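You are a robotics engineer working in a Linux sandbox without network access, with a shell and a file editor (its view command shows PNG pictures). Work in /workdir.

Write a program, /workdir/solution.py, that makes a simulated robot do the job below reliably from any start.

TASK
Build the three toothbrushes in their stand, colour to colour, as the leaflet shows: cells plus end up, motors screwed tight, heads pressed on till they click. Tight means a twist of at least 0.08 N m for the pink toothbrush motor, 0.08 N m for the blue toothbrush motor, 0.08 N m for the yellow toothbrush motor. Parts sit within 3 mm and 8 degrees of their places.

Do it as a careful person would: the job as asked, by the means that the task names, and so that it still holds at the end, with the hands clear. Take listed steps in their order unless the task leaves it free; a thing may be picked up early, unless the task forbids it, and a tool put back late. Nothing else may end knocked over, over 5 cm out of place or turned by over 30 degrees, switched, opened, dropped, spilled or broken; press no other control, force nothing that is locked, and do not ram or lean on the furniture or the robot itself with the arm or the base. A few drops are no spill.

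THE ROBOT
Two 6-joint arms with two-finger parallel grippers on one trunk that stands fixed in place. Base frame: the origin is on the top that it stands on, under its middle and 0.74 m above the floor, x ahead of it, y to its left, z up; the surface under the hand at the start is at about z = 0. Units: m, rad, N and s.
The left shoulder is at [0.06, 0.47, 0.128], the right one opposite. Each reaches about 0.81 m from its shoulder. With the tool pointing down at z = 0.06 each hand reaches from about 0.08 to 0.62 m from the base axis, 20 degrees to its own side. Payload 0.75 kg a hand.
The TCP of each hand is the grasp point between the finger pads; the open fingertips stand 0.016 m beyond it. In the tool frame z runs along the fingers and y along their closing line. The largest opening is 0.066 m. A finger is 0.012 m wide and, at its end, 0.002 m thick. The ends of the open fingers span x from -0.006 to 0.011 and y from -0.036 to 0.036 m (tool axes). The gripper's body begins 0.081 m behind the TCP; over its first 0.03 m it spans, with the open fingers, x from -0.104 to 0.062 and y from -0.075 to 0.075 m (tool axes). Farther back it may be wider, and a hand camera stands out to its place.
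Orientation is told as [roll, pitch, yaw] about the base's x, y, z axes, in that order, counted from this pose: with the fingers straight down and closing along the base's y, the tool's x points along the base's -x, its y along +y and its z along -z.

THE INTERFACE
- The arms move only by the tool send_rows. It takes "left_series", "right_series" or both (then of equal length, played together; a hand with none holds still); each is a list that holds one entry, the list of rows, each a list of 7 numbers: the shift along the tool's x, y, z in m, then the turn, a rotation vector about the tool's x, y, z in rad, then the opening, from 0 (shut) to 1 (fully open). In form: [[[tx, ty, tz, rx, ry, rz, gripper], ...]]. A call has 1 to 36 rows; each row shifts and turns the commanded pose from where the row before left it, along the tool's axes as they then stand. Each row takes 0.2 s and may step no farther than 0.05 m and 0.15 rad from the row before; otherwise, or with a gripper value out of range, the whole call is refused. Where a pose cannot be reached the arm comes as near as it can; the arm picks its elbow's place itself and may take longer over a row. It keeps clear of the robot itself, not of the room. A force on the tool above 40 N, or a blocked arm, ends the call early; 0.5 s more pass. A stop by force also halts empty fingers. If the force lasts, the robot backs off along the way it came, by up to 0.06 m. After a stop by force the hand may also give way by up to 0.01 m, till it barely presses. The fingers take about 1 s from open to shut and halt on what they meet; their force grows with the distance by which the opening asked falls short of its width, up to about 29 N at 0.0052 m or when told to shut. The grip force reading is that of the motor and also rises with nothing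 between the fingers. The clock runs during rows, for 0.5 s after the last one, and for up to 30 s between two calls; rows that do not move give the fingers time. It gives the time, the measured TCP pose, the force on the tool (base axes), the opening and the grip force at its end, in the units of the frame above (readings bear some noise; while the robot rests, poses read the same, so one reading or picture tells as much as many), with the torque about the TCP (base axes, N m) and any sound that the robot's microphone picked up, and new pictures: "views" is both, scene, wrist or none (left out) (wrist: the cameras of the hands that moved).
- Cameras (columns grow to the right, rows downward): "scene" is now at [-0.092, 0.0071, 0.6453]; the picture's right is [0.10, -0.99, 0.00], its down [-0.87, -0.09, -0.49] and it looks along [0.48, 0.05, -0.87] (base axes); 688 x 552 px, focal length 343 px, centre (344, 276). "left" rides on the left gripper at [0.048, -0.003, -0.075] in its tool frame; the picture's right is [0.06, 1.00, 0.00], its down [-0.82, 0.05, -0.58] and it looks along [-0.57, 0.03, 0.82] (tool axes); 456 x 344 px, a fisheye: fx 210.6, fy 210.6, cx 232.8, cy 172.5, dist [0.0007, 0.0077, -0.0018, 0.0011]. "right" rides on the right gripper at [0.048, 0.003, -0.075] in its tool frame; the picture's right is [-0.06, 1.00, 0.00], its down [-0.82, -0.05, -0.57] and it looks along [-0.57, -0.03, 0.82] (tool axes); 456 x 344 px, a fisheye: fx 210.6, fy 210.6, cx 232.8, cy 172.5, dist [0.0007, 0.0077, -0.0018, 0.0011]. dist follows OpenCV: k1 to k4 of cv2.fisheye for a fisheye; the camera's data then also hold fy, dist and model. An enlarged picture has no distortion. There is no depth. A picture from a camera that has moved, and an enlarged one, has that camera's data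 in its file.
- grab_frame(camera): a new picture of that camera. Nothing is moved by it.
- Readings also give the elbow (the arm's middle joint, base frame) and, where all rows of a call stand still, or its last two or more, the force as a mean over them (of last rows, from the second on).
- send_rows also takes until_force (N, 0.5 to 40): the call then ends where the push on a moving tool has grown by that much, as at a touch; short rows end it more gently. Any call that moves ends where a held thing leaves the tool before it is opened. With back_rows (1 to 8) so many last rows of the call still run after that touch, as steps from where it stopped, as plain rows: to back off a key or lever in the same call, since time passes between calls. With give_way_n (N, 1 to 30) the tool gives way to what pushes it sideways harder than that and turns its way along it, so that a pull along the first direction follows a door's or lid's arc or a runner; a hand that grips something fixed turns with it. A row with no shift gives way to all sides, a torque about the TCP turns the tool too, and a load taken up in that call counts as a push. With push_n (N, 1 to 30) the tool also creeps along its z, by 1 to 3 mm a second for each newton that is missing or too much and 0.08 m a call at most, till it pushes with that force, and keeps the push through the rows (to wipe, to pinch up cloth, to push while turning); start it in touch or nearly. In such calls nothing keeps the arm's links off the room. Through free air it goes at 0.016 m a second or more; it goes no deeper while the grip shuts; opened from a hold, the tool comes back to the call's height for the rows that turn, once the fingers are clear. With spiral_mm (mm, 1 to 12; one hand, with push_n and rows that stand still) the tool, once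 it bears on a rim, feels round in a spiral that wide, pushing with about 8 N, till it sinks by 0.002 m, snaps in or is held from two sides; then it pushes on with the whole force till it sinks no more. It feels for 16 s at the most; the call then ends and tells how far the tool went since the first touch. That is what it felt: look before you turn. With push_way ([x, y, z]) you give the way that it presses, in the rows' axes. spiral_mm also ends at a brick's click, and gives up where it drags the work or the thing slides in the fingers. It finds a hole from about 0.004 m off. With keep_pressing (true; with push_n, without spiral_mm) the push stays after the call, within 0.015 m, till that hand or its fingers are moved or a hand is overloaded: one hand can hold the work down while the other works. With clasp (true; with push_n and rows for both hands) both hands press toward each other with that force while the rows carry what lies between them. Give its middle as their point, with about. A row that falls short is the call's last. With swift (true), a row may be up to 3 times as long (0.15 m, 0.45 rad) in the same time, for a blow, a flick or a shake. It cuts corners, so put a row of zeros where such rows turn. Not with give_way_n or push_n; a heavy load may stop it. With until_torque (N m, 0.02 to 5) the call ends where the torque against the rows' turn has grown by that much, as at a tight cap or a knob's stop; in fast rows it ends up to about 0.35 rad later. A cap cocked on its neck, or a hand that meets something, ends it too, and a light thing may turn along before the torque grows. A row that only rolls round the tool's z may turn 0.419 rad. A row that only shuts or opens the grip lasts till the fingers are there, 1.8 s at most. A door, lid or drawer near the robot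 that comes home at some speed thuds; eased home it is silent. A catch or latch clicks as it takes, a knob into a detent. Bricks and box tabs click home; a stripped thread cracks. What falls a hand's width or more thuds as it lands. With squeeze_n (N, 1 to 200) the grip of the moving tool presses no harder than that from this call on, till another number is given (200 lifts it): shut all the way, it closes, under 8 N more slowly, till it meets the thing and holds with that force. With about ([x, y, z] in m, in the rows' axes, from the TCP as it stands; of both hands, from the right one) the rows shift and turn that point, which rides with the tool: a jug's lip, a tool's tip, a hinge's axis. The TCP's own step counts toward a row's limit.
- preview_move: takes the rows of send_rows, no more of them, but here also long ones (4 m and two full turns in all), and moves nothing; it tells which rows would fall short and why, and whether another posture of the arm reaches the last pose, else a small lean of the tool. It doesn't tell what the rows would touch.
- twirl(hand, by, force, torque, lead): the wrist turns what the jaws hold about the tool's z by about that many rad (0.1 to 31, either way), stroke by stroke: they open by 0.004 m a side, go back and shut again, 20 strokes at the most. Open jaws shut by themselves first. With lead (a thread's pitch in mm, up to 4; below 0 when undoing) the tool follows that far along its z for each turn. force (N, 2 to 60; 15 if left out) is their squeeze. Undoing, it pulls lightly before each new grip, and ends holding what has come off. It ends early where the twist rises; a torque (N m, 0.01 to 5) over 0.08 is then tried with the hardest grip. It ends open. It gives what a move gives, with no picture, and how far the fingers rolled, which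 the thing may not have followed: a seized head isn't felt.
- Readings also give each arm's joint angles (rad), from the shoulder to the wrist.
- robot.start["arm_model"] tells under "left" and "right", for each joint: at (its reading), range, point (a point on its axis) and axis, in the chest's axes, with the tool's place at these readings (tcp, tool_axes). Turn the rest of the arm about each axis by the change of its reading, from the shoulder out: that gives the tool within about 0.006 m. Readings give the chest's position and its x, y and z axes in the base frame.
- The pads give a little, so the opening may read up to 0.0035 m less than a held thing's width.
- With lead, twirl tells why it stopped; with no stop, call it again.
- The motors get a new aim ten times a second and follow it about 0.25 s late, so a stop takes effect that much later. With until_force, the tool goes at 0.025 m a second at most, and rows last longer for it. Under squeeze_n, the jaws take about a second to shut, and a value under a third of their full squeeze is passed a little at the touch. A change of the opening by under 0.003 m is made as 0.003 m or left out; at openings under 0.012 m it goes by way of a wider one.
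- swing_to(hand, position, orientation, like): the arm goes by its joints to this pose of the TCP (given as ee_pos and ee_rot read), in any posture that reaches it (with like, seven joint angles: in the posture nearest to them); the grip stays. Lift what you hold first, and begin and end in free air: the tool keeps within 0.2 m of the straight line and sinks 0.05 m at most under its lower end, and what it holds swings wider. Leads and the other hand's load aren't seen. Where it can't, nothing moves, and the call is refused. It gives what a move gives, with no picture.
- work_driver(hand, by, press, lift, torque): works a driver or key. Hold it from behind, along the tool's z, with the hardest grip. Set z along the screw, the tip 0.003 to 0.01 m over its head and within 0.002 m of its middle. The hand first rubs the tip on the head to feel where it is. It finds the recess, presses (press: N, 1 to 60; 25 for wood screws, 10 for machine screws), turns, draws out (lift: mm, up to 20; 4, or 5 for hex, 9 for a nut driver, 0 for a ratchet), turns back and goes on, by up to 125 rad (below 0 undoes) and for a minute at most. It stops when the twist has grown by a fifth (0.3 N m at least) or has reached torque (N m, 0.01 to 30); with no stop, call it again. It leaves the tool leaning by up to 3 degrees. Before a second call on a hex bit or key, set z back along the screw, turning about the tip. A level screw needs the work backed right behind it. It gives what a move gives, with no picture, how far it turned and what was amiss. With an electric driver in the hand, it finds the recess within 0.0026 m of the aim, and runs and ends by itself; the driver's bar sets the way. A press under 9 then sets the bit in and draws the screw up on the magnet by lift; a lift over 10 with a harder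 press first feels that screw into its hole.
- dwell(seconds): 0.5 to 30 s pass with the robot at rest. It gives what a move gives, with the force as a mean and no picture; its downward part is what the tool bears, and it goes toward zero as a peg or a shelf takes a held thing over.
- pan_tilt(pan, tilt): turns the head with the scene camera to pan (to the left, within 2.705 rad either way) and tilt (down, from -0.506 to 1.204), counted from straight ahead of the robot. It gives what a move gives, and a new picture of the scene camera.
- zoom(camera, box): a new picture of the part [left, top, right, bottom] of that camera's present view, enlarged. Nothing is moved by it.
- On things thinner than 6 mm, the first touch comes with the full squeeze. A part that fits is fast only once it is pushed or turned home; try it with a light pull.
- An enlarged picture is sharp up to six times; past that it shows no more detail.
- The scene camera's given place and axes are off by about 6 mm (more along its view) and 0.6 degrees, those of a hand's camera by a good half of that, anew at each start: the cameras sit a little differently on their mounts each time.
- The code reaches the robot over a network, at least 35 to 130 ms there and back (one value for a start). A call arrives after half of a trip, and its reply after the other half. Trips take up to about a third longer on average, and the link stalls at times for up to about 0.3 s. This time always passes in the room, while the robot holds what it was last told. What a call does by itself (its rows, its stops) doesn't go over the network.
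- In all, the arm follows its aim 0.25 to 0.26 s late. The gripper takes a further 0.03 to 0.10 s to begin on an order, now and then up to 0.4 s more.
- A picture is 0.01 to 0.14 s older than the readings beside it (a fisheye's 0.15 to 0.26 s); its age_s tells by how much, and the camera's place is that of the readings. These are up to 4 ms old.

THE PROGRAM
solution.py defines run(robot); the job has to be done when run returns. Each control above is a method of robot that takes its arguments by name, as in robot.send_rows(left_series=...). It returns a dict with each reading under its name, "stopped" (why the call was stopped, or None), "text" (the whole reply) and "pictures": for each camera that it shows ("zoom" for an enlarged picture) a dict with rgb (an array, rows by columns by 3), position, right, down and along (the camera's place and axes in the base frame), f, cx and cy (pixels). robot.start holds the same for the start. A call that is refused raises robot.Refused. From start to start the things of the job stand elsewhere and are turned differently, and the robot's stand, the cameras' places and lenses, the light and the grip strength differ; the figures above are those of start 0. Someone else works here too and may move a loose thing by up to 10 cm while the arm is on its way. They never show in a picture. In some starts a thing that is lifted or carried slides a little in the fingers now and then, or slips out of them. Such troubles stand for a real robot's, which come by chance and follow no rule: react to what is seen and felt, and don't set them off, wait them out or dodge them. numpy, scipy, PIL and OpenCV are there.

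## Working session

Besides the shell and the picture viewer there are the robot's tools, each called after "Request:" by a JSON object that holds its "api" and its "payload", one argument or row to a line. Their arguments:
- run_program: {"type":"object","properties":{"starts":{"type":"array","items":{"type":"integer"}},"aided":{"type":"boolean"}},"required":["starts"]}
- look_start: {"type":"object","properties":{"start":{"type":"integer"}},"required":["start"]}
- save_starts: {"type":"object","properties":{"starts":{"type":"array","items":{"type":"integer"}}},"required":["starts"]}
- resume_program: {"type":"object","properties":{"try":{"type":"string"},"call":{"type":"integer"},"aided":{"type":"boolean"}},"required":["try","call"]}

Start 0 reads:
t: 0.0
left_ee_pos: [0.3128, 0.1645, 0.2668]
left_ee_rot: [0.012, 0.009, -0.004]
left_contact_force: [0.3, 0.4, 0.0]
left_ft_torque: [0.0, 0.01, 0.0]
left_opening: 0.0659
left_gripper_force: 0.0
left_joint angles: [0.88, 0.15, 0.0, 1.251, 0.0, 1.756, 0.874]
left_elbow: [0.1259, 0.3898, 0.4158]
right_ee_pos: [0.2835, -0.0573, 0.2839]
right_ee_rot: [-0.014, 0.007, 0.004]
right_contact_force: [0.5, 0.6, 0.1]
right_ft_torque: [-0.02, -0.01, -0.01]
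right_opening: 0.0659
right_gripper_force: 0.0
right_joint angles: [1.075, 0.513, 0.0, 0.634, 0.0, 2.011, 1.072]
right_elbow: [0.1549, -0.2948, 0.36]
chest position: [0.0001, 0.0001, 0.1279]
chest axes: [[1.0, -0.0002, 0.0], [0.0002, 1.0, 0.0], [0.0, 0.0, 1.0]]
head pan, tilt: [0.103, 1.063]
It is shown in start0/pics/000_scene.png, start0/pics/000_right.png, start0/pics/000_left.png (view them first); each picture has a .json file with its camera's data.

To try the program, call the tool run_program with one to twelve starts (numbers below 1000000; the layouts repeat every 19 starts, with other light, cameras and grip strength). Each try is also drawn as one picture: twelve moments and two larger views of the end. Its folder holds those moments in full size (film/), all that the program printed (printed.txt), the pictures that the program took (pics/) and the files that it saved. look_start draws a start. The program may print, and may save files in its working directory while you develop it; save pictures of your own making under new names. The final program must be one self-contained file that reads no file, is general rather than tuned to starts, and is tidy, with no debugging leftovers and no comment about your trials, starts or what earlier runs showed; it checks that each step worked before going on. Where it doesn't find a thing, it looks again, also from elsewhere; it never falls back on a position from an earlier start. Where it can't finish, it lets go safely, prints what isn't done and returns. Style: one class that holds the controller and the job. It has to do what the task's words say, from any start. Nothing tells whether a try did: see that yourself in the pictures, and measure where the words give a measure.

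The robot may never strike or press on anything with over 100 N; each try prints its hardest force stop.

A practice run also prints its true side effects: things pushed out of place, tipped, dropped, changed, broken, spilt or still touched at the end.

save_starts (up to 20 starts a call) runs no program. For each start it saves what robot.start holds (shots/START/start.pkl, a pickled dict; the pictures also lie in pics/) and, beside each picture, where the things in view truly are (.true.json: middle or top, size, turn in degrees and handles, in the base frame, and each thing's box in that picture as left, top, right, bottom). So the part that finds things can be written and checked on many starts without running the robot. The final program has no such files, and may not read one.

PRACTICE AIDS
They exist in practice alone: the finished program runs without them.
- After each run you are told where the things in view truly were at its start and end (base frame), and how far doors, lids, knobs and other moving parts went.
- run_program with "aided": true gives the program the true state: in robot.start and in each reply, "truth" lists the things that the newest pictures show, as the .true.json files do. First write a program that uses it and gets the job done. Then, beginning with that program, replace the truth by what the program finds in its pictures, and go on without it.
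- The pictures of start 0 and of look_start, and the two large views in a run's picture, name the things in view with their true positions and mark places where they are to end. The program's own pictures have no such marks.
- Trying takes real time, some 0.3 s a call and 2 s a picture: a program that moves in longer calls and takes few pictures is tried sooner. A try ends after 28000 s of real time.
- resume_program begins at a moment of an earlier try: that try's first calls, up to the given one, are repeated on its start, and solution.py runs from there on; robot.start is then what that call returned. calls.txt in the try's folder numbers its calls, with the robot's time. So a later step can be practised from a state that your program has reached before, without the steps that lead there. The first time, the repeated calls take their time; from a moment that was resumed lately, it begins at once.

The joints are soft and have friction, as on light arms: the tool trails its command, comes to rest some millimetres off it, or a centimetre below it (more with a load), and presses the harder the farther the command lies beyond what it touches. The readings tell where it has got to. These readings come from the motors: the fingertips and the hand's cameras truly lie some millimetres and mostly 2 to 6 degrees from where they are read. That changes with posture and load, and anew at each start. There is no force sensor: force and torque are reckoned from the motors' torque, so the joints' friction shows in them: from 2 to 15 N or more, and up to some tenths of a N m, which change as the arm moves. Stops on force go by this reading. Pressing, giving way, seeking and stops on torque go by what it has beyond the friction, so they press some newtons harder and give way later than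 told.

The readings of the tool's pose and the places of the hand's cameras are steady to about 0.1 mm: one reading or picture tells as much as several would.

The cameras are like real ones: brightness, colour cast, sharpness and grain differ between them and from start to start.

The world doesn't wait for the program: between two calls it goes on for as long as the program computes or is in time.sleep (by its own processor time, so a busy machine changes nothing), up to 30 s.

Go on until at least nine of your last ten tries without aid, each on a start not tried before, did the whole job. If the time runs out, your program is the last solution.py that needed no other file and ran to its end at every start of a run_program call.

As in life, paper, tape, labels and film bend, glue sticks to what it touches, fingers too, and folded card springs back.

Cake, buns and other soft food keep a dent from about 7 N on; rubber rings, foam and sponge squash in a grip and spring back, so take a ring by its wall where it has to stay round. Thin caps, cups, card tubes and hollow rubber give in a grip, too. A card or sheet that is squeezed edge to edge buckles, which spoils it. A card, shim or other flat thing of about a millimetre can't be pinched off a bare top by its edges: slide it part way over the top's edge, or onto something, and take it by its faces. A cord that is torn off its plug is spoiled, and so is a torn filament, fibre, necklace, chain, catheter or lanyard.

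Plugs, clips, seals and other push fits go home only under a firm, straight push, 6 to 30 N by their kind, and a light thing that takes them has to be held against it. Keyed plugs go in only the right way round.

```bash
cd /workdir; ls -laR . | head -100; nproc; free -g; python3 -c "import cv2, numpy, scipy; print(cv2.__version__, numpy.__version__, scipy.__version__)"; pip list 2>/dev/null
```

```text
.:
total 16
drwxr-xr-x  4 agent agent 4096 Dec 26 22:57 .
drwxr-xr-x 22 root  root  4096 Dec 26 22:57 ..
drwxr-xr-x  2 agent agent 4096 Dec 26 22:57 pics
drwxr-xr-x  3 agent agent 4096 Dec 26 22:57 start0

./pics:
total 8
drwxr-xr-x 2 agent agent 4096 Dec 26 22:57 .
drwxr-xr-x 4 agent agent 4096 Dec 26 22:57 ..

./start0:
total 12
drwxr-xr-x 3 agent agent 4096 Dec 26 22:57 .
drwxr-xr-x 4 agent agent 4096 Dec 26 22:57 ..
drwxr-xr-x 2 agent agent 4096 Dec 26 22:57 pics

./start0/pics:
total 1044
drwxr-xr-x 2 agent agent   4096 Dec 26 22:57 .
drwxr-xr-x 3 agent agent   4096 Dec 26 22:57 ..
-rw-r--r-- 1 agent agent    272 Jan  1  1970 000_left.json
-rw-r--r-- 1 agent agent 249407 Jan  1  1970 000_left.png
-rw-r--r-- 1 agent agent    277 Jan  1  1970 000_right.json
-rw-r--r-- 1 agent agent 229032 Jan  1  1970 000_right.png
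-rw-r--r-- 1 agent agent    198 Jan  1  1970 000_scene.json
-rw-r--r-- 1 agent agent 569227 Jan  1  1970 000_scene.png
2
               total        used        free      shared  buff/cache   available
Mem:               3           0           3           0           0           3
Swap:              0           0           0
4.12.0 2.3.5 1.16.1
```

View /workdir/start0/pics/000_scene.png

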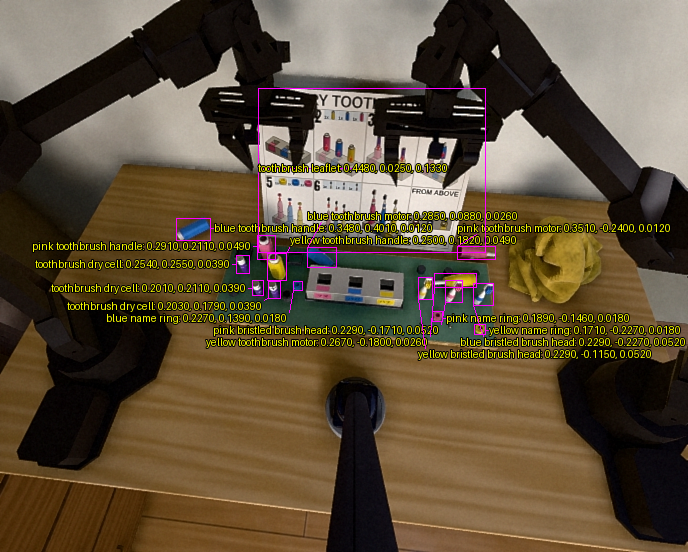

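View /workdir/start0/pics/000_right.png

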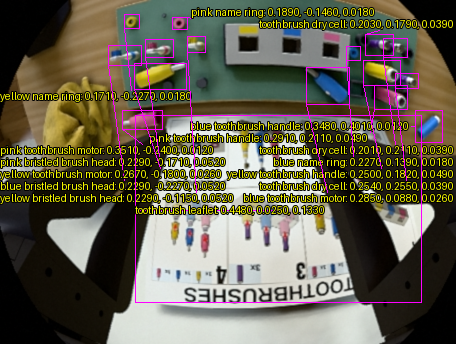

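View /workdir/start0/pics/000_left.png

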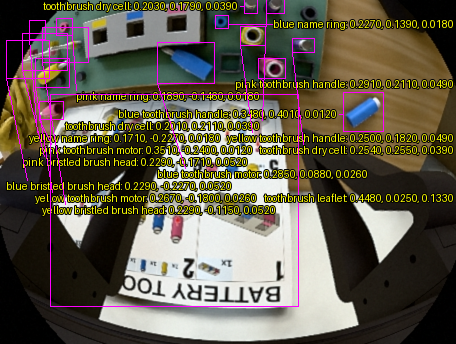

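Request:
{"api": "save_starts", "payload": {
  "starts": [0,1,2,3,4,5,6,7,8,9,10,11,12,13,14,15,16,17,18]
}}

```text
shots/0: start.pkl, pics/000_scene.true.json, pics/000_right.true.json, pics/000_left.true.json
shots/1: start.pkl, pics/000_scene.true.json, pics/000_right.true.json, pics/000_left.true.json
shots/2: start.pkl, pics/000_scene.true.json, pics/000_right.true.json, pics/000_left.true.json
shots/3: start.pkl, pics/000_scene.true.json, pics/000_right.true.json, pics/000_left.true.json
shots/4: start.pkl, pics/000_scene.true.json, pics/000_right.true.json, pics/000_left.true.json
shots/5: start.pkl, pics/000_scene.true.json, pics/000_right.true.json, pics/000_left.true.json
shots/6: start.pkl, pics/000_scene.true.json, pics/000_right.true.json, pics/000_left.true.json
shots/7: start.pkl, pics/000_scene.true.json, pics/000_right.true.json, pics/000_left.true.json
shots/8: start.pkl, pics/000_scene.true.json, pics/000_right.true.json, pics/000_left.true.json
shots/9: start.pkl, pics/000_scene.true.json, pics/000_right.true.json, pics/000_left.true.json
shots/10: start.pkl, pics/000_scene.true.json, pics/000_right.true.json, pics/000_left.true.json
shots/11: start.pkl, pics/000_scene.true.json, pics/000_right.true.json, pics/000_left.true.json
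shots/12: start.pkl, pics/000_scene.true.json, pics/000_right.true.json, pics/000_left.true.json
shots/13: start.pkl, pics/000_scene.true.json, pics/000_right.true.json, pics/000_left.true.json
shots/14: start.pkl, pics/000_scene.true.json, pics/000_right.true.json, pics/000_left.true.json
shots/15: start.pkl, pics/000_scene.true.json, pics/000_right.true.json, pics/000_left.true.json
shots/16: start.pkl, pics/000_scene.true.json, pics/000_right.true.json, pics/000_left.true.json
shots/17: start.pkl, pics/000_scene.true.json, pics/000_right.true.json, pics/000_left.true.json
shots/18: start.pkl, pics/000_scene.true.json, pics/000_right.true.json, pics/000_left.true.json
```

```bash
cd /workdir; cat start0/pics/*.json; ls -R shots | head -40
```

```text
{"position": [0.2659, 0.161, 0.3427], "right": [-0.055, 0.9984, 0.0141], "down": [0.8219, 0.0372, 0.5684], "along": [0.5669, 0.0429, -0.8227], "f": 210.6, "cx": 232.8, "cy": 172.5, "fy": 210.6, "dist": [0.0007, 0.0077, -0.0018, 0.0011], "model": "fisheye", "age_s": 0.183}{"position": [0.2357, -0.0533, 0.3588], "right": [0.0575, 0.9983, -0.0124], "down": [0.8207, -0.0403, 0.5699], "along": [0.5683, -0.0429, -0.8216], "f": 210.6, "cx": 232.8, "cy": 172.5, "fy": 210.6, "dist": [0.0007, 0.0077, -0.0018, 0.0011], "model": "fisheye", "age_s": 0.222}{"position": [-0.092, 0.0071, 0.6453], "right": [0.1034, -0.9946, 0.0], "down": [-0.8693, -0.0903, -0.4861], "along": [0.4834, 0.0502, -0.8739], "f": 343.3, "cx": 344.0, "cy": 276.0, "age_s": 0.028}shots:
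0
1
10
11
12
13
14
15
16
17
18
2
3
4
5
6
7
8
9

shots/0:
pics
start.pkl

shots/0/pics:
000_left.json
000_left.png
000_left.true.json
000_right.json
000_right.png
000_right.true.json
000_scene.json
000_scene.png
000_scene.true.json

shots/1:
pics
start.pkl
```

```bash
cd /workdir; cat shots/0/pics/000_scene.true.json; echo; python3 -c "
import pickle, pprint
d=pickle.load(open('shots/0/start.pkl','rb'))
for k,v in d.items():
    if k=='pictures':
        for c,p in v.items():
            print(c,{a:(b if a!='rgb' else b.shape) for a,b in p.items()})
    else:
        print(k,':'); pprint.pprint(v,width=200)
"
```

```text
{"time_s": 0.0, "things": [{"name": "pink toothbrush handle", "centre": [0.291, 0.211, 0.049], "size": [0.026, 0.023, 0.07], "yaw": -90.0, "tilt": 0, "foot_top_z": [0.014, 0.084], "box": [257, 235, 275, 259]}, {"name": "toothbrush dry cell", "centre": [0.203, 0.179, 0.039], "size": [0.014, 0.014, 0.05], "yaw": 28.0, "tilt": 0, "foot_top_z": [0.014, 0.064], "box": [268, 281, 280, 298]}, {"name": "pink name ring", "centre": [0.189, -0.146, 0.018], "size": [0.018, 0.018, 0.008], "yaw": -47.0, "tilt": 0, "foot_top_z": [0.014, 0.022], "box": [432, 311, 442, 321]}, {"name": "blue toothbrush handle", "centre": [0.348, 0.401, 0.012], "size": [0.026, 0.023, 0.07], "yaw": -138.0, "tilt": 90, "foot_top_z": [-0.001, 0.024], "box": [176, 218, 210, 240]}, {"name": "toothbrush dry cell", "centre": [0.201, 0.211, 0.039], "size": [0.014, 0.014, 0.05], "yaw": -90.0, "tilt": 0, "foot_top_z": [0.014, 0.064], "box": [252, 280, 263, 295]}, {"name": "blue name ring", "centre": [0.227, 0.139, 0.018], "size": [0.018, 0.018, 0.008], "yaw": 57.0, "tilt": 0, "foot_top_z": [0.014, 0.022], "box": [293, 281, 302, 290]}, {"name": "yellow toothbrush handle", "centre": [0.25, 0.182, 0.049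], "size": [0.026, 0.023, 0.07], "yaw": -102.0, "tilt": 0, "foot_top_z": [0.014, 0.084], "box": [267, 253, 286, 280]}, {"name": "toothbrush dry cell", "centre": [0.254, 0.255, 0.039], "size": [0.014, 0.014, 0.05], "yaw": 134.0, "tilt": 0, "foot_top_z": [0.014, 0.064], "box": [236, 255, 249, 273]}, {"name": "yellow name ring", "centre": [0.171, -0.227, 0.018], "size": [0.018, 0.018, 0.008], "yaw": -90.0, "tilt": 0, "foot_top_z": [0.014, 0.022], "box": [474, 324, 485, 334]}, {"name": "pink toothbrush motor", "centre": [0.351, -0.24, 0.012], "size": [0.025, 0.025, 0.082], "yaw": 32.0, "tilt": 99, "foot_top_z": [-0.01, 0.033], "box": [457, 246, 495, 259]}, {"name": "pink bristled brush head", "centre": [0.229, -0.171, 0.052], "size": [0.014, 0.018, 0.075], "yaw": -90.0, "tilt": 0, "foot_top_z": [0.014, 0.089], "box": [445, 280, 462, 302]}, {"name": "blue toothbrush motor", "centre": [0.285, 0.088, 0.026], "size": [0.025, 0.025, 0.082], "yaw": 148.0, "tilt": 90, "foot_top_z": [0.011, 0.041], "box": [307, 247, 336, 267]}, {"name": "blue bristled brush head", "centre": [0.229, -0.227, 0.052], "size": [0.014, 0.018, 0.075], "yaw": -90.0, "tilt": 0, "foot_top_z": [0.014, 0.089], "box": [473, 283, 493, 305]}, {"name": "yellow toothbrush motor", "centre": [0.267, -0.18, 0.026], "size": [0.025, 0.025, 0.082], "yaw": -168.0, "tilt": 90, "foot_top_z": [0.011, 0.041], "box": [434, 273, 476, 287]}, {"name": "yellow bristled brush head", "centre": [0.229, -0.115, 0.052], "size": [0.014, 0.018, 0.075], "yaw": -90.0, "tilt": 0, "foot_top_z": [0.014, 0.089], "box": [418, 277, 432, 299]}, {"name": "toothbrush leaflet", "centre": [0.448, 0.025, 0.133], "size": [0.42, 0.193, 0.265], "yaw": -90.0, "tilt": 0, "foot_top_z": [0.0, 0.265], "box": [258, 88, 485, 252]}]}
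stopped :
None
text :
('t: 0.0\n'
 'left_ee_pos: [0.3128, 0.1645, 0.2668]\n'
 'left_ee_rot: [0.012, 0.009, -0.004]\n'
 'left_contact_force: [0.3, 0.4, 0.0]\n'
 'left_ft_torque: [0.0, 0.01, 0.0]\n'
 'left_opening: 0.0659\n'
 'left_gripper_force: 0.0\n'
 'left_joint angles: [0.88, 0.15, 0.0, 1.251, 0.0, 1.756, 0.874]\n'
 'left_elbow: [0.1259, 0.3898, 0.4158]\n'
 'right_ee_pos: [0.2835, -0.0573, 0.2839]\n'
 'right_ee_rot: [-0.014, 0.007, 0.004]\n'
 'right_contact_force: [0.5, 0.6, 0.1]\n'
 'right_ft_torque: [-0.02, -0.01, -0.01]\n'
 'right_opening: 0.0659\n'
 'right_gripper_force: 0.0\n'
 'right_joint angles: [1.075, 0.513, 0.0, 0.634, 0.0, 2.011, 1.072]\n'
 'right_elbow: [0.1549, -0.2948, 0.36]\n'
 'chest position: [0.0001, 0.0001, 0.1279]\n'
 'chest axes: [[1.0, -0.0002, 0.0], [0.0002, 1.0, 0.0], [0.0, 0.0, 1.0]]\n'
 'head pan, tilt: [0.103, 1.063]')
t :
0.0
left_ee_pos :
[0.3128, 0.1645, 0.2668]
left_ee_rot :
[0.012, 0.009, -0.004]
left_contact_force :
[0.3, 0.4, 0.0]
left_ft_torque :
[0.0, 0.01, 0.0]
left_opening :
0.0659
left_gripper_force :
0.0
left_joint angles :
[0.88, 0.15, 0.0, 1.251, 0.0, 1.756, 0.874]
left_elbow :
[0.1259, 0.3898, 0.4158]
right_ee_pos :
[0.2835, -0.0573, 0.2839]
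right_ee_rot :
[-0.014, 0.007, 0.004]
right_contact_force :
[0.5, 0.6, 0.1]
right_ft_torque :
[-0.02, -0.01, -0.01]
right_opening :
0.0659
right_gripper_force :
0.0
right_joint angles :
[1.075, 0.513, 0.0, 0.634, 0.0, 2.011, 1.072]
right_elbow :
[0.1549, -0.2948, 0.36]
chest position :
[0.0001, 0.0001, 0.1279]
chest axes :
[[1.0, -0.0002, 0.0], [0.0002, 1.0, 0.0], [0.0, 0.0, 1.0]]
head pan, tilt :
[0.103, 1.063]
scene {'position': array([-0.092 ,  0.0071,  0.6453]), 'right': array([ 0.1034, -0.9946,  0.    ]), 'down': array([-0.8693, -0.0903, -0.4861]), 'along': array([ 0.4834,  0.0502, -0.8739]), 'f': 343.3, 'cx': 344.0, 'cy': 276.0, 'age_s': 0.028, 'rgb': (552, 688, 3)}
right {'position': array([ 0.2357, -0.0533,  0.3588]), 'right': array([ 0.0575,  0.9983, -0.0124]), 'down': array([ 0.8207, -0.0403,  0.5699]), 'along': array([ 0.5683, -0.0429, -0.8216]), 'f': 210.6, 'cx': 232.8, 'cy': 172.5, 'fy': 210.6, 'dist': array([ 0.0007,  0.0077, -0.0018,  0.0011]), 'model': 'fisheye', 'age_s': 0.222, 'rgb': (344, 456, 3)}
left {'position': array([0.2659, 0.161 , 0.3427]), 'right': array([-0.055 ,  0.9984,  0.0141]), 'down': array([0.8219, 0.0372, 0.5684]), 'along': array([ 0.5669,  0.0429, -0.8227]), 'f': 210.6, 'cx': 232.8, 'cy': 172.5, 'fy': 210.6, 'dist': array([ 0.0007,  0.0077, -0.0018,  0.0011]), 'model': 'fisheye', 'age_s': 0.183, 'rgb': (344, 456, 3)}
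arm_model :
{'left': {'at': [0.87982, 0.14957, 0.0, 1.25123, -0.00052, 1.7558, 0.87458],
          'axis': [[0.0, 0.0, -1.0], [0.7706, 0.6374, 0.0], [0.0, 0.0, 0.0], [0.7706, 0.6374, 0.0], [-0.6282, 0.7595, -0.1691], [0.7705, 0.6374, 0.0005], [0.0093, -0.012, 0.9999]],
          'point': [[0.06, 0.47, -0.048], [0.06, 0.47, 0.0], [0.06, 0.47, 0.0], [0.126, 0.3902, 0.2878], [0.2517, 0.2383, 0.3216], [0.3145, 0.1623, 0.3385], [0.3135, 0.1636, 0.2338]],
          'range': [[-3.05433, 3.05433], [-1.81514, 1.22173], [0.0, 0.0], [0.03491, 3.10669], [-3.05433, 3.05433], [-1.8326, 2.19911], [-3.05433, 3.05433]],
          'slides': [False, False, False, False, False, False, False],
          'tcp': [0.3127, 0.1647, 0.1388],
          'tool_axes': [[-1.0, 0.0041, 0.0086], [0.0042, 0.9999, 0.0119], [-0.0085, 0.012, -0.9999]]},
 'right': {'at': [1.07477, 0.51295, 0.0, 0.63408, 0.00035, 2.01027, 1.07093],
           'axis': [[0.0, 0.0, 1.0], [-0.8795, 0.4759, 0.0], [0.0, 0.0, 0.0], [-0.8795, 0.4759, 0.0], [0.4338, 0.8017, 0.4112], [-0.8795, 0.4758, 0.0003], [-0.0078, -0.0137, -0.9999]],
           'point': [[0.06, -0.47, -0.048], [0.06, -0.47, 0.0], [0.06, -0.47, 0.0], [0.1548, -0.2949, 0.2322], [0.2415, -0.1346, 0.3145], [0.2849, -0.0544, 0.3556], [0.2841, -0.0558, 0.2509]],
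           'range': [[-3.05433, 3.05433], [-1.81514, 1.22173], [0.0, 0.0], [0.03491, 3.10669], [-3.05433, 3.05433], [-1.8326, 2.19911], [-3.05433, 3.05433]],
           'slides': [False, False, False, False, False, False, False],
           'tcp': [0.2834, -0.0571, 0.1559],
           'tool_axes': [[-1.0, -0.0031, 0.007], [-0.0032, 0.9999, -0.0137], [-0.007, -0.0137, -0.9999]]}}
```

View /workdir/shots/0/pics/000_scene.png

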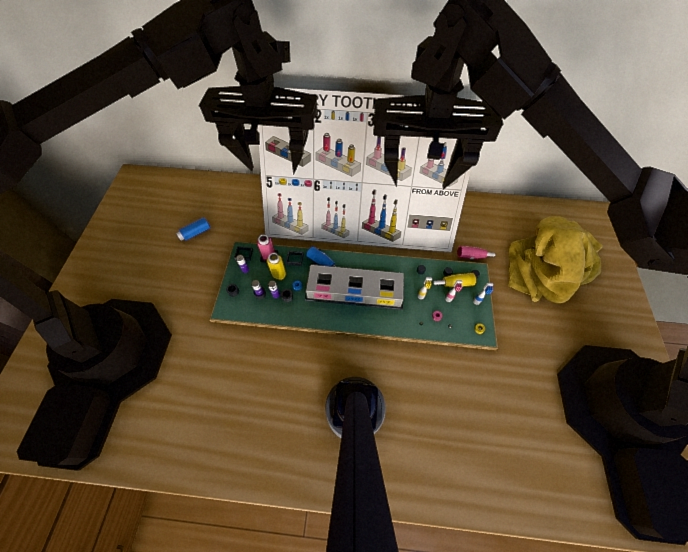

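```bash
cd /workdir; mkdir -p v; cat > mont.py <<'E'
import cv2, numpy as np
for g,ss in enumerate([range(0,6),range(6,12),range(12,18)]):
    ims=[]
    for s in ss:
        im=cv2.imread(f'shots/{s}/pics/000_scene.png')[130:400,110:620]
        im=cv2.resize(im,None,fx=1.7,fy=1.7,interpolation=cv2.INTER_CUBIC)
        cv2.putText(im,str(s),(5,25),0,1,(0,0,255),2)
        ims.append(im)
    cv2.imwrite(f'v/m{g}.png',np.vstack([np.hstack(ims[i:i+2]) for i in range(0,6,2)]))
E
python3 mont.py; python3 - <<'E'
import json
for s in range(19):
    th={}
    L=[]
    for c in ['scene']:
        d=json.load(open(f'/workdir/shots/{s}/pics/000_{c}.true.json'))
        L=d['things']
    print('==',s,len(L))
    for t in sorted(L,key=lambda t:t['name'].split()[-1]+t['name']):
        n=t['name'].replace('toothbrush ','').replace('bristled brush ','')
        print('  ',n,t['centre'],t['yaw'],t['tilt'],end=';')
    print()
E
```

```text
== 0 16
   dry cell [0.203, 0.179, 0.039] 28.0 0;   dry cell [0.201, 0.211, 0.039] -90.0 0;   dry cell [0.254, 0.255, 0.039] 134.0 0;   blue handle [0.348, 0.401, 0.012] -138.0 90;   pink handle [0.291, 0.211, 0.049] -90.0 0;   yellow handle [0.25, 0.182, 0.049] -102.0 0;   blue head [0.229, -0.227, 0.052] -90.0 0;   pink head [0.229, -0.171, 0.052] -90.0 0;   yellow head [0.229, -0.115, 0.052] -90.0 0;   leaflet [0.448, 0.025, 0.133] -90.0 0;   blue motor [0.285, 0.088, 0.026] 148.0 90;   pink motor [0.351, -0.24, 0.012] 32.0 99;   yellow motor [0.267, -0.18, 0.026] -168.0 90;   blue name ring [0.227, 0.139, 0.018] 57.0 0;   pink name ring [0.189, -0.146, 0.018] -47.0 0;   yellow name ring [0.171, -0.227, 0.018] -90.0 0;
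== 1 16
   dry cell [0.056, 0.106, 0.007] -89.0 90;   dry cell [0.173, 0.268, 0.039] 22.0 0;   dry cell [0.163, 0.38, 0.007] 1.0 90;   blue handle [0.327, 0.315, 0.035] 68.0 0;   pink handle [0.241, 0.261, 0.049] -90.0 0;   yellow handle [0.24, 0.148, 0.049] 15.0 0;   blue head [0.179, -0.177, 0.052] -90.0 0;   pink head [0.179, -0.121, 0.052] -90.0 0;   yellow head [0.179, -0.065, 0.052] -90.0 0;   leaflet [0.391, 0.07, 0.133] -90.0 0;   blue motor [0.251, -0.023, 0.027] -151.0 90;   pink motor [0.261, -0.222, 0.021] -137.0 77;   yellow motor [0.265, 0.028, 0.027] -144.0 90;   blue name ring [0.133, -0.154, 0.018] -77.0 0;   pink name ring [0.092, -0.008, 0.018] 31.0 0;   yellow name ring [0.286, -0.168, 0.004] -109.0 0;
== 2 16
   dry cell [0.114, -0.056, 0.039] -158.0 0;   dry cell [0.09, 0.165, 0.039] 70.0 0;   dry cell [0.102, 0.258, 0.025] 107.0 0;   blue handle [0.306, 0.256, 0.035] 89.0 0;   pink handle [0.195, 0.156, 0.049] -45.0 0;   yellow handle [0.244, -0.072, 0.049] -83.0 0;   blue head [0.179, -0.277, 0.052] -90.0 0;   pink head [0.179, -0.221, 0.052] -90.0 0;   yellow head [0.179, -0.165, 0.052] -90.0 0;   leaflet [0.393, -0.025, 0.133] -90.0 0;   blue motor [0.254, -0.141, 0.027] 150.0 90;   pink motor [0.278, -0.281, 0.027] 49.0 90;   yellow motor [0.241, -0.221, 0.055] -90.0 0;   blue name ring [0.219, -0.262, 0.018] 70.0 0;   pink name ring [0.116, 0.069, 0.018] -153.0 0;   yellow name ring [0.237, -0.336, 0.004] 118.0 180;
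== 3 16
   dry cell [0.15, -0.037, 0.039] -155.0 0;   dry cell [0.239, 0.222, 0.039] 116.0 0;   dry cell [0.177, 0.299, 0.039] 29.0 0;   blue handle [0.378, 0.289, 0.035] 159.0 0;   pink handle [0.305, 0.112, 0.049] -163.0 0;   yellow handle [0.289, 0.055, 0.049] 116.0 0;   blue head [0.229, -0.227, 0.052] -90.0 0;   pink head [0.229, -0.171, 0.052] -90.0 0;   yellow head [0.229, -0.115, 0.052] -90.0 0;   leaflet [0.445, -0.008, 0.133] -90.0 0;   blue motor [0.307, -0.007, 0.027] 84.0 90;   pink motor [0.182, -0.191, 0.027] -130.0 90;   yellow motor [0.316, -0.142, 0.027] -133.0 90;   blue name ring [0.237, -0.266, 0.008] 4.0 90;   pink name ring [0.137, -0.148, 0.018] 150.0 0;   yellow name ring [0.163, -0.246, 0.018] -75.0 0;
== 4 16
   dry cell [0.103, 0.03, 0.039] 127.0 0;   dry cell [0.218, 0.227, 0.039] -157.0 0;   dry cell [0.098, 0.262, 0.025] 70.0 0;   blue handle [0.305, 0.253, 0.035] 41.0 0;   pink handle [0.241, 0.161, 0.049] -90.0 0;   yellow handle [0.256, -0.031, 0.049] -35.0 0;   blue head [0.179, -0.277, 0.052] -90.0 0;   pink head [0.179, -0.221, 0.052] -90.0 0;   yellow head [0.179, -0.165, 0.052] -90.0 0;   leaflet [0.391, -0.03, 0.133] -90.0 0;   blue motor [0.241, -0.165, 0.055] -90.0 0;   pink motor [0.038, -0.272, 0.012] 38.0 99;   yellow motor [0.255, -0.239, 0.027] -149.0 90;   blue name ring [0.092, -0.221, 0.018] 130.0 0;   pink name ring [0.091, -0.082, 0.018] -74.0 0;   yellow name ring [0.143, -0.245, 0.018] -74.0 0;
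== 5 16
   dry cell [0.089, -0.114, 0.039] -177.0 0;   dry cell [0.186, 0.166, 0.039] 57.0 0;   dry cell [0.114, 0.231, 0.039] -69.0 0;   blue handle [0.341, 0.228, 0.035] -18.0 0;   pink handle [0.243, 0.055, 0.049] -180.0 0;   yellow handle [0.241, 0.105, 0.049] -90.0 0;   blue head [0.179, -0.277, 0.052] -90.0 0;   pink head [0.179, -0.221, 0.052] -90.0 0;   yellow head [0.179, -0.165, 0.052] -90.0 0;   leaflet [0.391, -0.03, 0.133] -90.0 0;   blue motor [0.213, -0.169, 0.026] 172.0 90;   pink motor [0.096, -0.215, 0.027] -159.0 90;   yellow motor [0.241, -0.221, 0.055] -90.0 0;   blue name ring [0.076, -0.27, 0.004] 25.0 0;   pink name ring [0.058, -0.123, 0.004] -145.0 0;   yellow name ring [0.117, -0.257, 0.018] 101.0 0;
== 6 16
   dry cell [0.127, 0.006, 0.039] 165.0 0;   dry cell [0.077, 0.169, 0.025] -3.0 0;   dry cell [0.168, 0.248, 0.039] 39.0 0;   blue handle [0.298, 0.213, 0.035] 10.0 0;   pink handle [0.203, 0.177, 0.049] 17.0 0;   yellow handle [0.208, 0.094, 0.049] 51.0 0;   blue head [0.179, -0.277, 0.052] -90.0 0;   pink head [0.179, -0.221, 0.052] -90.0 0;   yellow head [0.179, -0.165, 0.052] -90.0 0;   leaflet [0.391, -0.057, 0.133] -90.0 0;   blue motor [0.23, -0.066, 0.027] 167.0 90;   pink motor [0.241, -0.277, 0.055] -90.0 0;   yellow motor [0.214, -0.218, 0.026] 147.0 90;   blue name ring [0.073, -0.224, 0.004] 86.0 0;   pink name ring [0.072, -0.014, 0.008] -98.0 90;   yellow name ring [0.066, -0.276, 0.004] 146.0 180;
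== 7 16
   dry cell [0.089, 0.138, 0.039] 124.0 0;   dry cell [0.174, 0.24, 0.039] 149.0 0;   dry cell [0.073, 0.262, 0.025] 108.0 0;   blue handle [0.298, 0.344, 0.035] -50.0 0;   pink handle [0.241, 0.211, 0.049] -90.0 0;   yellow handle [0.241, 0.155, 0.049] -90.0 0;   blue head [0.179, -0.227, 0.052] -90.0 0;   pink head [0.179, -0.171, 0.052] -90.0 0;   yellow head [0.179, -0.115, 0.052] -90.0 0;   leaflet [0.395, 0.037, 0.133] -91.0 0;   blue motor [0.254, -0.055, 0.027] 145.0 90;   pink motor [0.229, -0.253, 0.026] 165.0 99;   yellow motor [0.239, -0.144, 0.027] -111.0 90;   blue name ring [0.125, -0.24, 0.018] -166.0 0;   pink name ring [0.099, -0.137, 0.018] -179.0 0;   yellow name ring [0.293, -0.238, 0.004] -25.0 180;
== 8 16
   dry cell [0.06, -0.158, 0.007] -84.0 90;   dry cell [0.187, 0.136, 0.039] -28.0 0;   dry cell [0.13, 0.262, 0.025] -128.0 0;   blue handle [0.312, 0.222, 0.035] 23.0 0;   pink handle [0.196, 0.182, 0.049] -106.0 0;   yellow handle [0.245, -0.026, 0.049] 95.0 0;   blue head [0.179, -0.277, 0.052] -90.0 0;   pink head [0.179, -0.221, 0.052] -90.0 0;   yellow head [0.179, -0.165, 0.052] -90.0 0;   leaflet [0.391, -0.03, 0.133] -90.0 0;   blue motor [0.241, -0.165, 0.055] -90.0 0;   pink motor [0.251, -0.337, 0.012] -96.0 99;   yellow motor [0.241, -0.221, 0.055] -90.0 0;   blue name ring [0.172, -0.308, 0.018] 166.0 0;   pink name ring [0.035, -0.202, 0.004] -115.0 0;   yellow name ring [0.074, -0.267, 0.008] -90.0 90;
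== 9 16
   dry cell [0.118, 0.166, 0.039] 66.0 0;   dry cell [0.079, 0.223, 0.025] -110.0 0;   dry cell [0.081, 0.312, 0.025] -155.0 0;   blue handle [0.325, 0.288, 0.012] 78.0 90;   pink handle [0.2, 0.158, 0.049] -22.0 0;   yellow handle [0.245, 0.022, 0.049] -85.0 0;   blue head [0.179, -0.227, 0.052] -90.0 0;   pink head [0.179, -0.171, 0.052] -90.0 0;   yellow head [0.179, -0.115, 0.052] -90.0 0;   leaflet [0.391, 0.02, 0.133] -90.0 0;   blue motor [0.251, -0.079, 0.027] -171.0 90;   pink motor [0.269, -0.219, 0.025] 124.0 98;   yellow motor [0.241, -0.171, 0.055] -90.0 0;   blue name ring [0.243, -0.271, 0.004] -64.0 0;   pink name ring [0.031, -0.148, 0.004] 21.0 0;   yellow name ring [0.09, -0.206, 0.018] -10.0 0;
== 10 16
   dry cell [0.124, 0.128, 0.039] 86.0 0;   dry cell [0.151, 0.161, 0.039] -90.0 0;   dry cell [0.173, 0.203, 0.039] 102.0 0;   blue handle [0.309, 0.243, 0.035] -176.0 0;   pink handle [0.241, 0.161, 0.049] -90.0 0;   yellow handle [0.241, 0.01, 0.049] 50.0 0;   blue head [0.179, -0.277, 0.052] -90.0 0;   pink head [0.179, -0.221, 0.052] -90.0 0;   yellow head [0.179, -0.165, 0.052] -90.0 0;   leaflet [0.391, -0.03, 0.133] -90.0 0;   blue motor [0.238, -0.055, 0.027] -128.0 90;   pink motor [0.018, -0.25, 0.012] 18.0 99;   yellow motor [0.247, -0.127, 0.027] -153.0 90;   blue name ring [0.178, -0.324, 0.004] 1.0 0;   pink name ring [0.055, 0.11, 0.004] 103.0 0;   yellow name ring [0.093, -0.3, 0.018] -178.0 0;
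== 11 16
   dry cell [0.057, -0.042, 0.007] -83.0 90;   dry cell [0.151, 0.161, 0.039] -90.0 0;   dry cell [0.18, 0.228, 0.039] 154.0 0;   blue handle [0.247, 0.305, 0.012] -1.0 90;   pink handle [0.247, 0.026, 0.049] -114.0 0;   yellow handle [0.203, 0.17, 0.049] 15.0 0;   blue head [0.179, -0.277, 0.052] -90.0 0;   pink head [0.179, -0.221, 0.052] -90.0 0;   yellow head [0.179, -0.165, 0.052] -90.0 0;   leaflet [0.395, -0.042, 0.133] -90.0 0;   blue motor [0.264, -0.053, 0.027] -89.0 90;   pink motor [0.241, -0.277, 0.055] -90.0 0;   yellow motor [0.241, -0.221, 0.055] -90.0 0;   blue name ring [0.303, -0.298, 0.004] -71.0 180;   pink name ring [0.021, -0.198, 0.004] 73.0 0;   yellow name ring [0.156, -0.319, 0.004] -29.0 0;
== 12 16
   dry cell [0.106, -0.184, 0.039] -76.0 0;   dry cell [0.112, 0.167, 0.039] -26.0 0;   dry cell [0.144, 0.279, 0.007] 0.0 90;   blue handle [0.301, 0.214, 0.035] 168.0 0;   pink handle [0.2, 0.171, 0.049] 158.0 0;   yellow handle [0.262, -0.121, 0.049] 100.0 0;   blue head [0.179, -0.277, 0.052] -90.0 0;   pink head [0.179, -0.221, 0.052] -90.0 0;   yellow head [0.179, -0.165, 0.052] -90.0 0;   leaflet [0.397, -0.027, 0.133] -90.0 0;   blue motor [0.254, -0.04, 0.026] 171.0 90;   pink motor [0.248, -0.327, 0.02] -115.0 111;   yellow motor [0.254, -0.205, 0.026] -127.0 90;   blue name ring [0.121, -0.221, 0.018] -90.0 0;   pink name ring [0.072, -0.14, 0.004] 15.0 0;   yellow name ring [0.064, -0.267, 0.004] -151.0 180;
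== 13 16
   dry cell [0.177, 0.133, 0.039] -41.0 0;   dry cell [0.208, 0.229, 0.039] 150.0 0;   dry cell [0.109, 0.256, 0.007] 87.0 90;   blue handle [0.365, 0.318, 0.035] -13.0 0;   pink handle [0.313, 0.107, 0.049] 84.0 0;   yellow handle [0.244, 0.198, 0.049] -113.0 0;   blue head [0.229, -0.227, 0.052] -90.0 0;   pink head [0.229, -0.171, 0.052] -90.0 0;   yellow head [0.229, -0.115, 0.052] -90.0 0;   leaflet [0.441, 0.02, 0.133] -90.0 0;   blue motor [0.265, -0.159, 0.026] -179.0 90;   pink motor [0.307, -0.255, 0.026] 76.0 90;   yellow motor [0.313, -0.063, 0.026] -144.0 90;   blue name ring [0.193, -0.191, 0.018] -95.0 0;   pink name ring [0.148, 0.031, 0.018] 130.0 0;   yellow name ring [0.228, -0.272, 0.004] 104.0 0;
== 14 16
   dry cell [0.098, 0.062, 0.039] 85.0 0;   dry cell [0.184, 0.14, 0.039] -67.0 0;   dry cell [0.097, 0.173, 0.039] -50.0 0;   blue handle [0.264, 0.335, 0.012] 162.0 90;   pink handle [0.248, -0.012, 0.049] -31.0 0;   yellow handle [0.262, 0.133, 0.049] 121.0 0;   blue head [0.179, -0.277, 0.052] -90.0 0;   pink head [0.179, -0.221, 0.052] -90.0 0;   yellow head [0.179, -0.165, 0.052] -90.0 0;   leaflet [0.396, -0.013, 0.133] -91.0 0;   blue motor [0.241, -0.165, 0.055] -90.0 0;   pink motor [0.331, -0.312, 0.012] 168.0 99;   yellow motor [0.263, -0.213, 0.027] -102.0 90;   blue name ring [0.169, -0.324, 0.004] -118.0 0;   pink name ring [0.112, 0.097, 0.018] -175.0 0;   yellow name ring [0.09, -0.269, 0.018] -38.0 0;
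== 15 16
   dry cell [0.221, 0.082, 0.039] -96.0 0;   dry cell [0.187, 0.276, 0.039] 170.0 0;   dry cell [0.172, 0.327, 0.025] -62.0 0;   blue handle [0.439, 0.364, 0.012] 87.0 90;   pink handle [0.341, 0.261, 0.049] -90.0 0;   yellow handle [0.356, 0.04, 0.049] -79.0 0;   blue head [0.279, -0.177, 0.052] -90.0 0;   pink head [0.279, -0.121, 0.052] -90.0 0;   yellow head [0.279, -0.065, 0.052] -90.0 0;   blue motor [0.341, -0.065, 0.055] -90.0 0;   pink motor [0.355, -0.192, 0.026] 157.0 90;   yellow motor [0.341, -0.121, 0.055] -90.0 0;   blue name ring [0.245, -0.126, 0.018] -168.0 0;   pink name ring [0.226, 0.209, 0.018] 130.0 0;   yellow name ring [0.187, -0.203, 0.018] 148.0 0;   stone stand [0.281, 0.07, 0.032] -90.0 0;
== 16 16
   dry cell [0.1, -0.027, 0.039] -94.0 0;   dry cell [0.139, 0.188, 0.039] -91.0 0;   dry cell [0.088, 0.208, 0.039] -8.0 0;   blue handle [0.253, 0.295, 0.035] 172.0 0;   pink handle [0.244, 0.025, 0.049] -25.0 0;   yellow handle [0.212, 0.103, 0.049] 1.0 0;   blue head [0.179, -0.277, 0.052] -90.0 0;   pink head [0.179, -0.221, 0.052] -90.0 0;   yellow head [0.179, -0.165, 0.052] -90.0 0;   leaflet [0.391, 0.005, 0.133] -91.0 0;   blue motor [0.249, -0.113, 0.026] 4.0 90;   pink motor [0.359, -0.266, 0.013] -177.0 90;   yellow motor [0.241, -0.221, 0.055] -90.0 0;   blue name ring [0.121, -0.221, 0.018] -90.0 0;   pink name ring [0.116, 0.093, 0.018] 83.0 0;   yellow name ring [0.143, -0.285, 0.018] -145.0 0;
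== 17 16
   dry cell [0.123, 0.004, 0.039] -13.0 0;   dry cell [0.179, 0.131, 0.039] -56.0 0;   dry cell [0.137, 0.186, 0.039] 93.0 0;   blue handle [0.29, 0.259, 0.035] 139.0 0;   pink handle [0.246, 0.057, 0.049] -97.0 0;   yellow handle [0.204, 0.186, 0.049] 143.0 0;   blue head [0.179, -0.277, 0.052] -90.0 0;   pink head [0.179, -0.221, 0.052] -90.0 0;   yellow head [0.179, -0.165, 0.052] -90.0 0;   leaflet [0.391, -0.03, 0.133] -90.0 0;   blue motor [0.241, -0.073, 0.027] 146.0 90;   pink motor [0.271, -0.33, 0.011] -118.0 98;   yellow motor [0.245, -0.143, 0.026] -108.0 90;   blue name ring [0.097, -0.236, 0.018] -22.0 0;   pink name ring [0.024, -0.184, 0.004] 65.0 0;   yellow name ring [0.29, -0.296, 0.008] -83.0 90;
== 18 16
   dry cell [0.122, 0.079, 0.039] -60.0 0;   dry cell [0.088, 0.205, 0.039] 175.0 0;   dry cell [0.078, 0.251, 0.025] 19.0 0;   blue handle [0.27, 0.231, 0.049] -40.0 0;   pink handle [0.246, 0.024, 0.049] -111.0 0;   yellow handle [0.208, 0.147, 0.049] 162.0 0;   blue head [0.179, -0.277, 0.052] -90.0 0;   pink head [0.179, -0.221, 0.052] -90.0 0;   yellow head [0.179, -0.165, 0.052] -90.0 0;   leaflet [0.391, -0.03, 0.133] -90.0 0;   blue motor [0.255, -0.089, 0.027] -131.0 90;   pink motor [0.243, -0.328, 0.015] -126.0 85;   yellow motor [0.241, -0.221, 0.055] -90.0 0;   blue name ring [0.242, -0.257, 0.018] -108.0 0;   pink name ring [0.047, -0.124, 0.004] 118.0 0;   yellow name ring [0.073, -0.215, 0.004] -77.0 0;
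```

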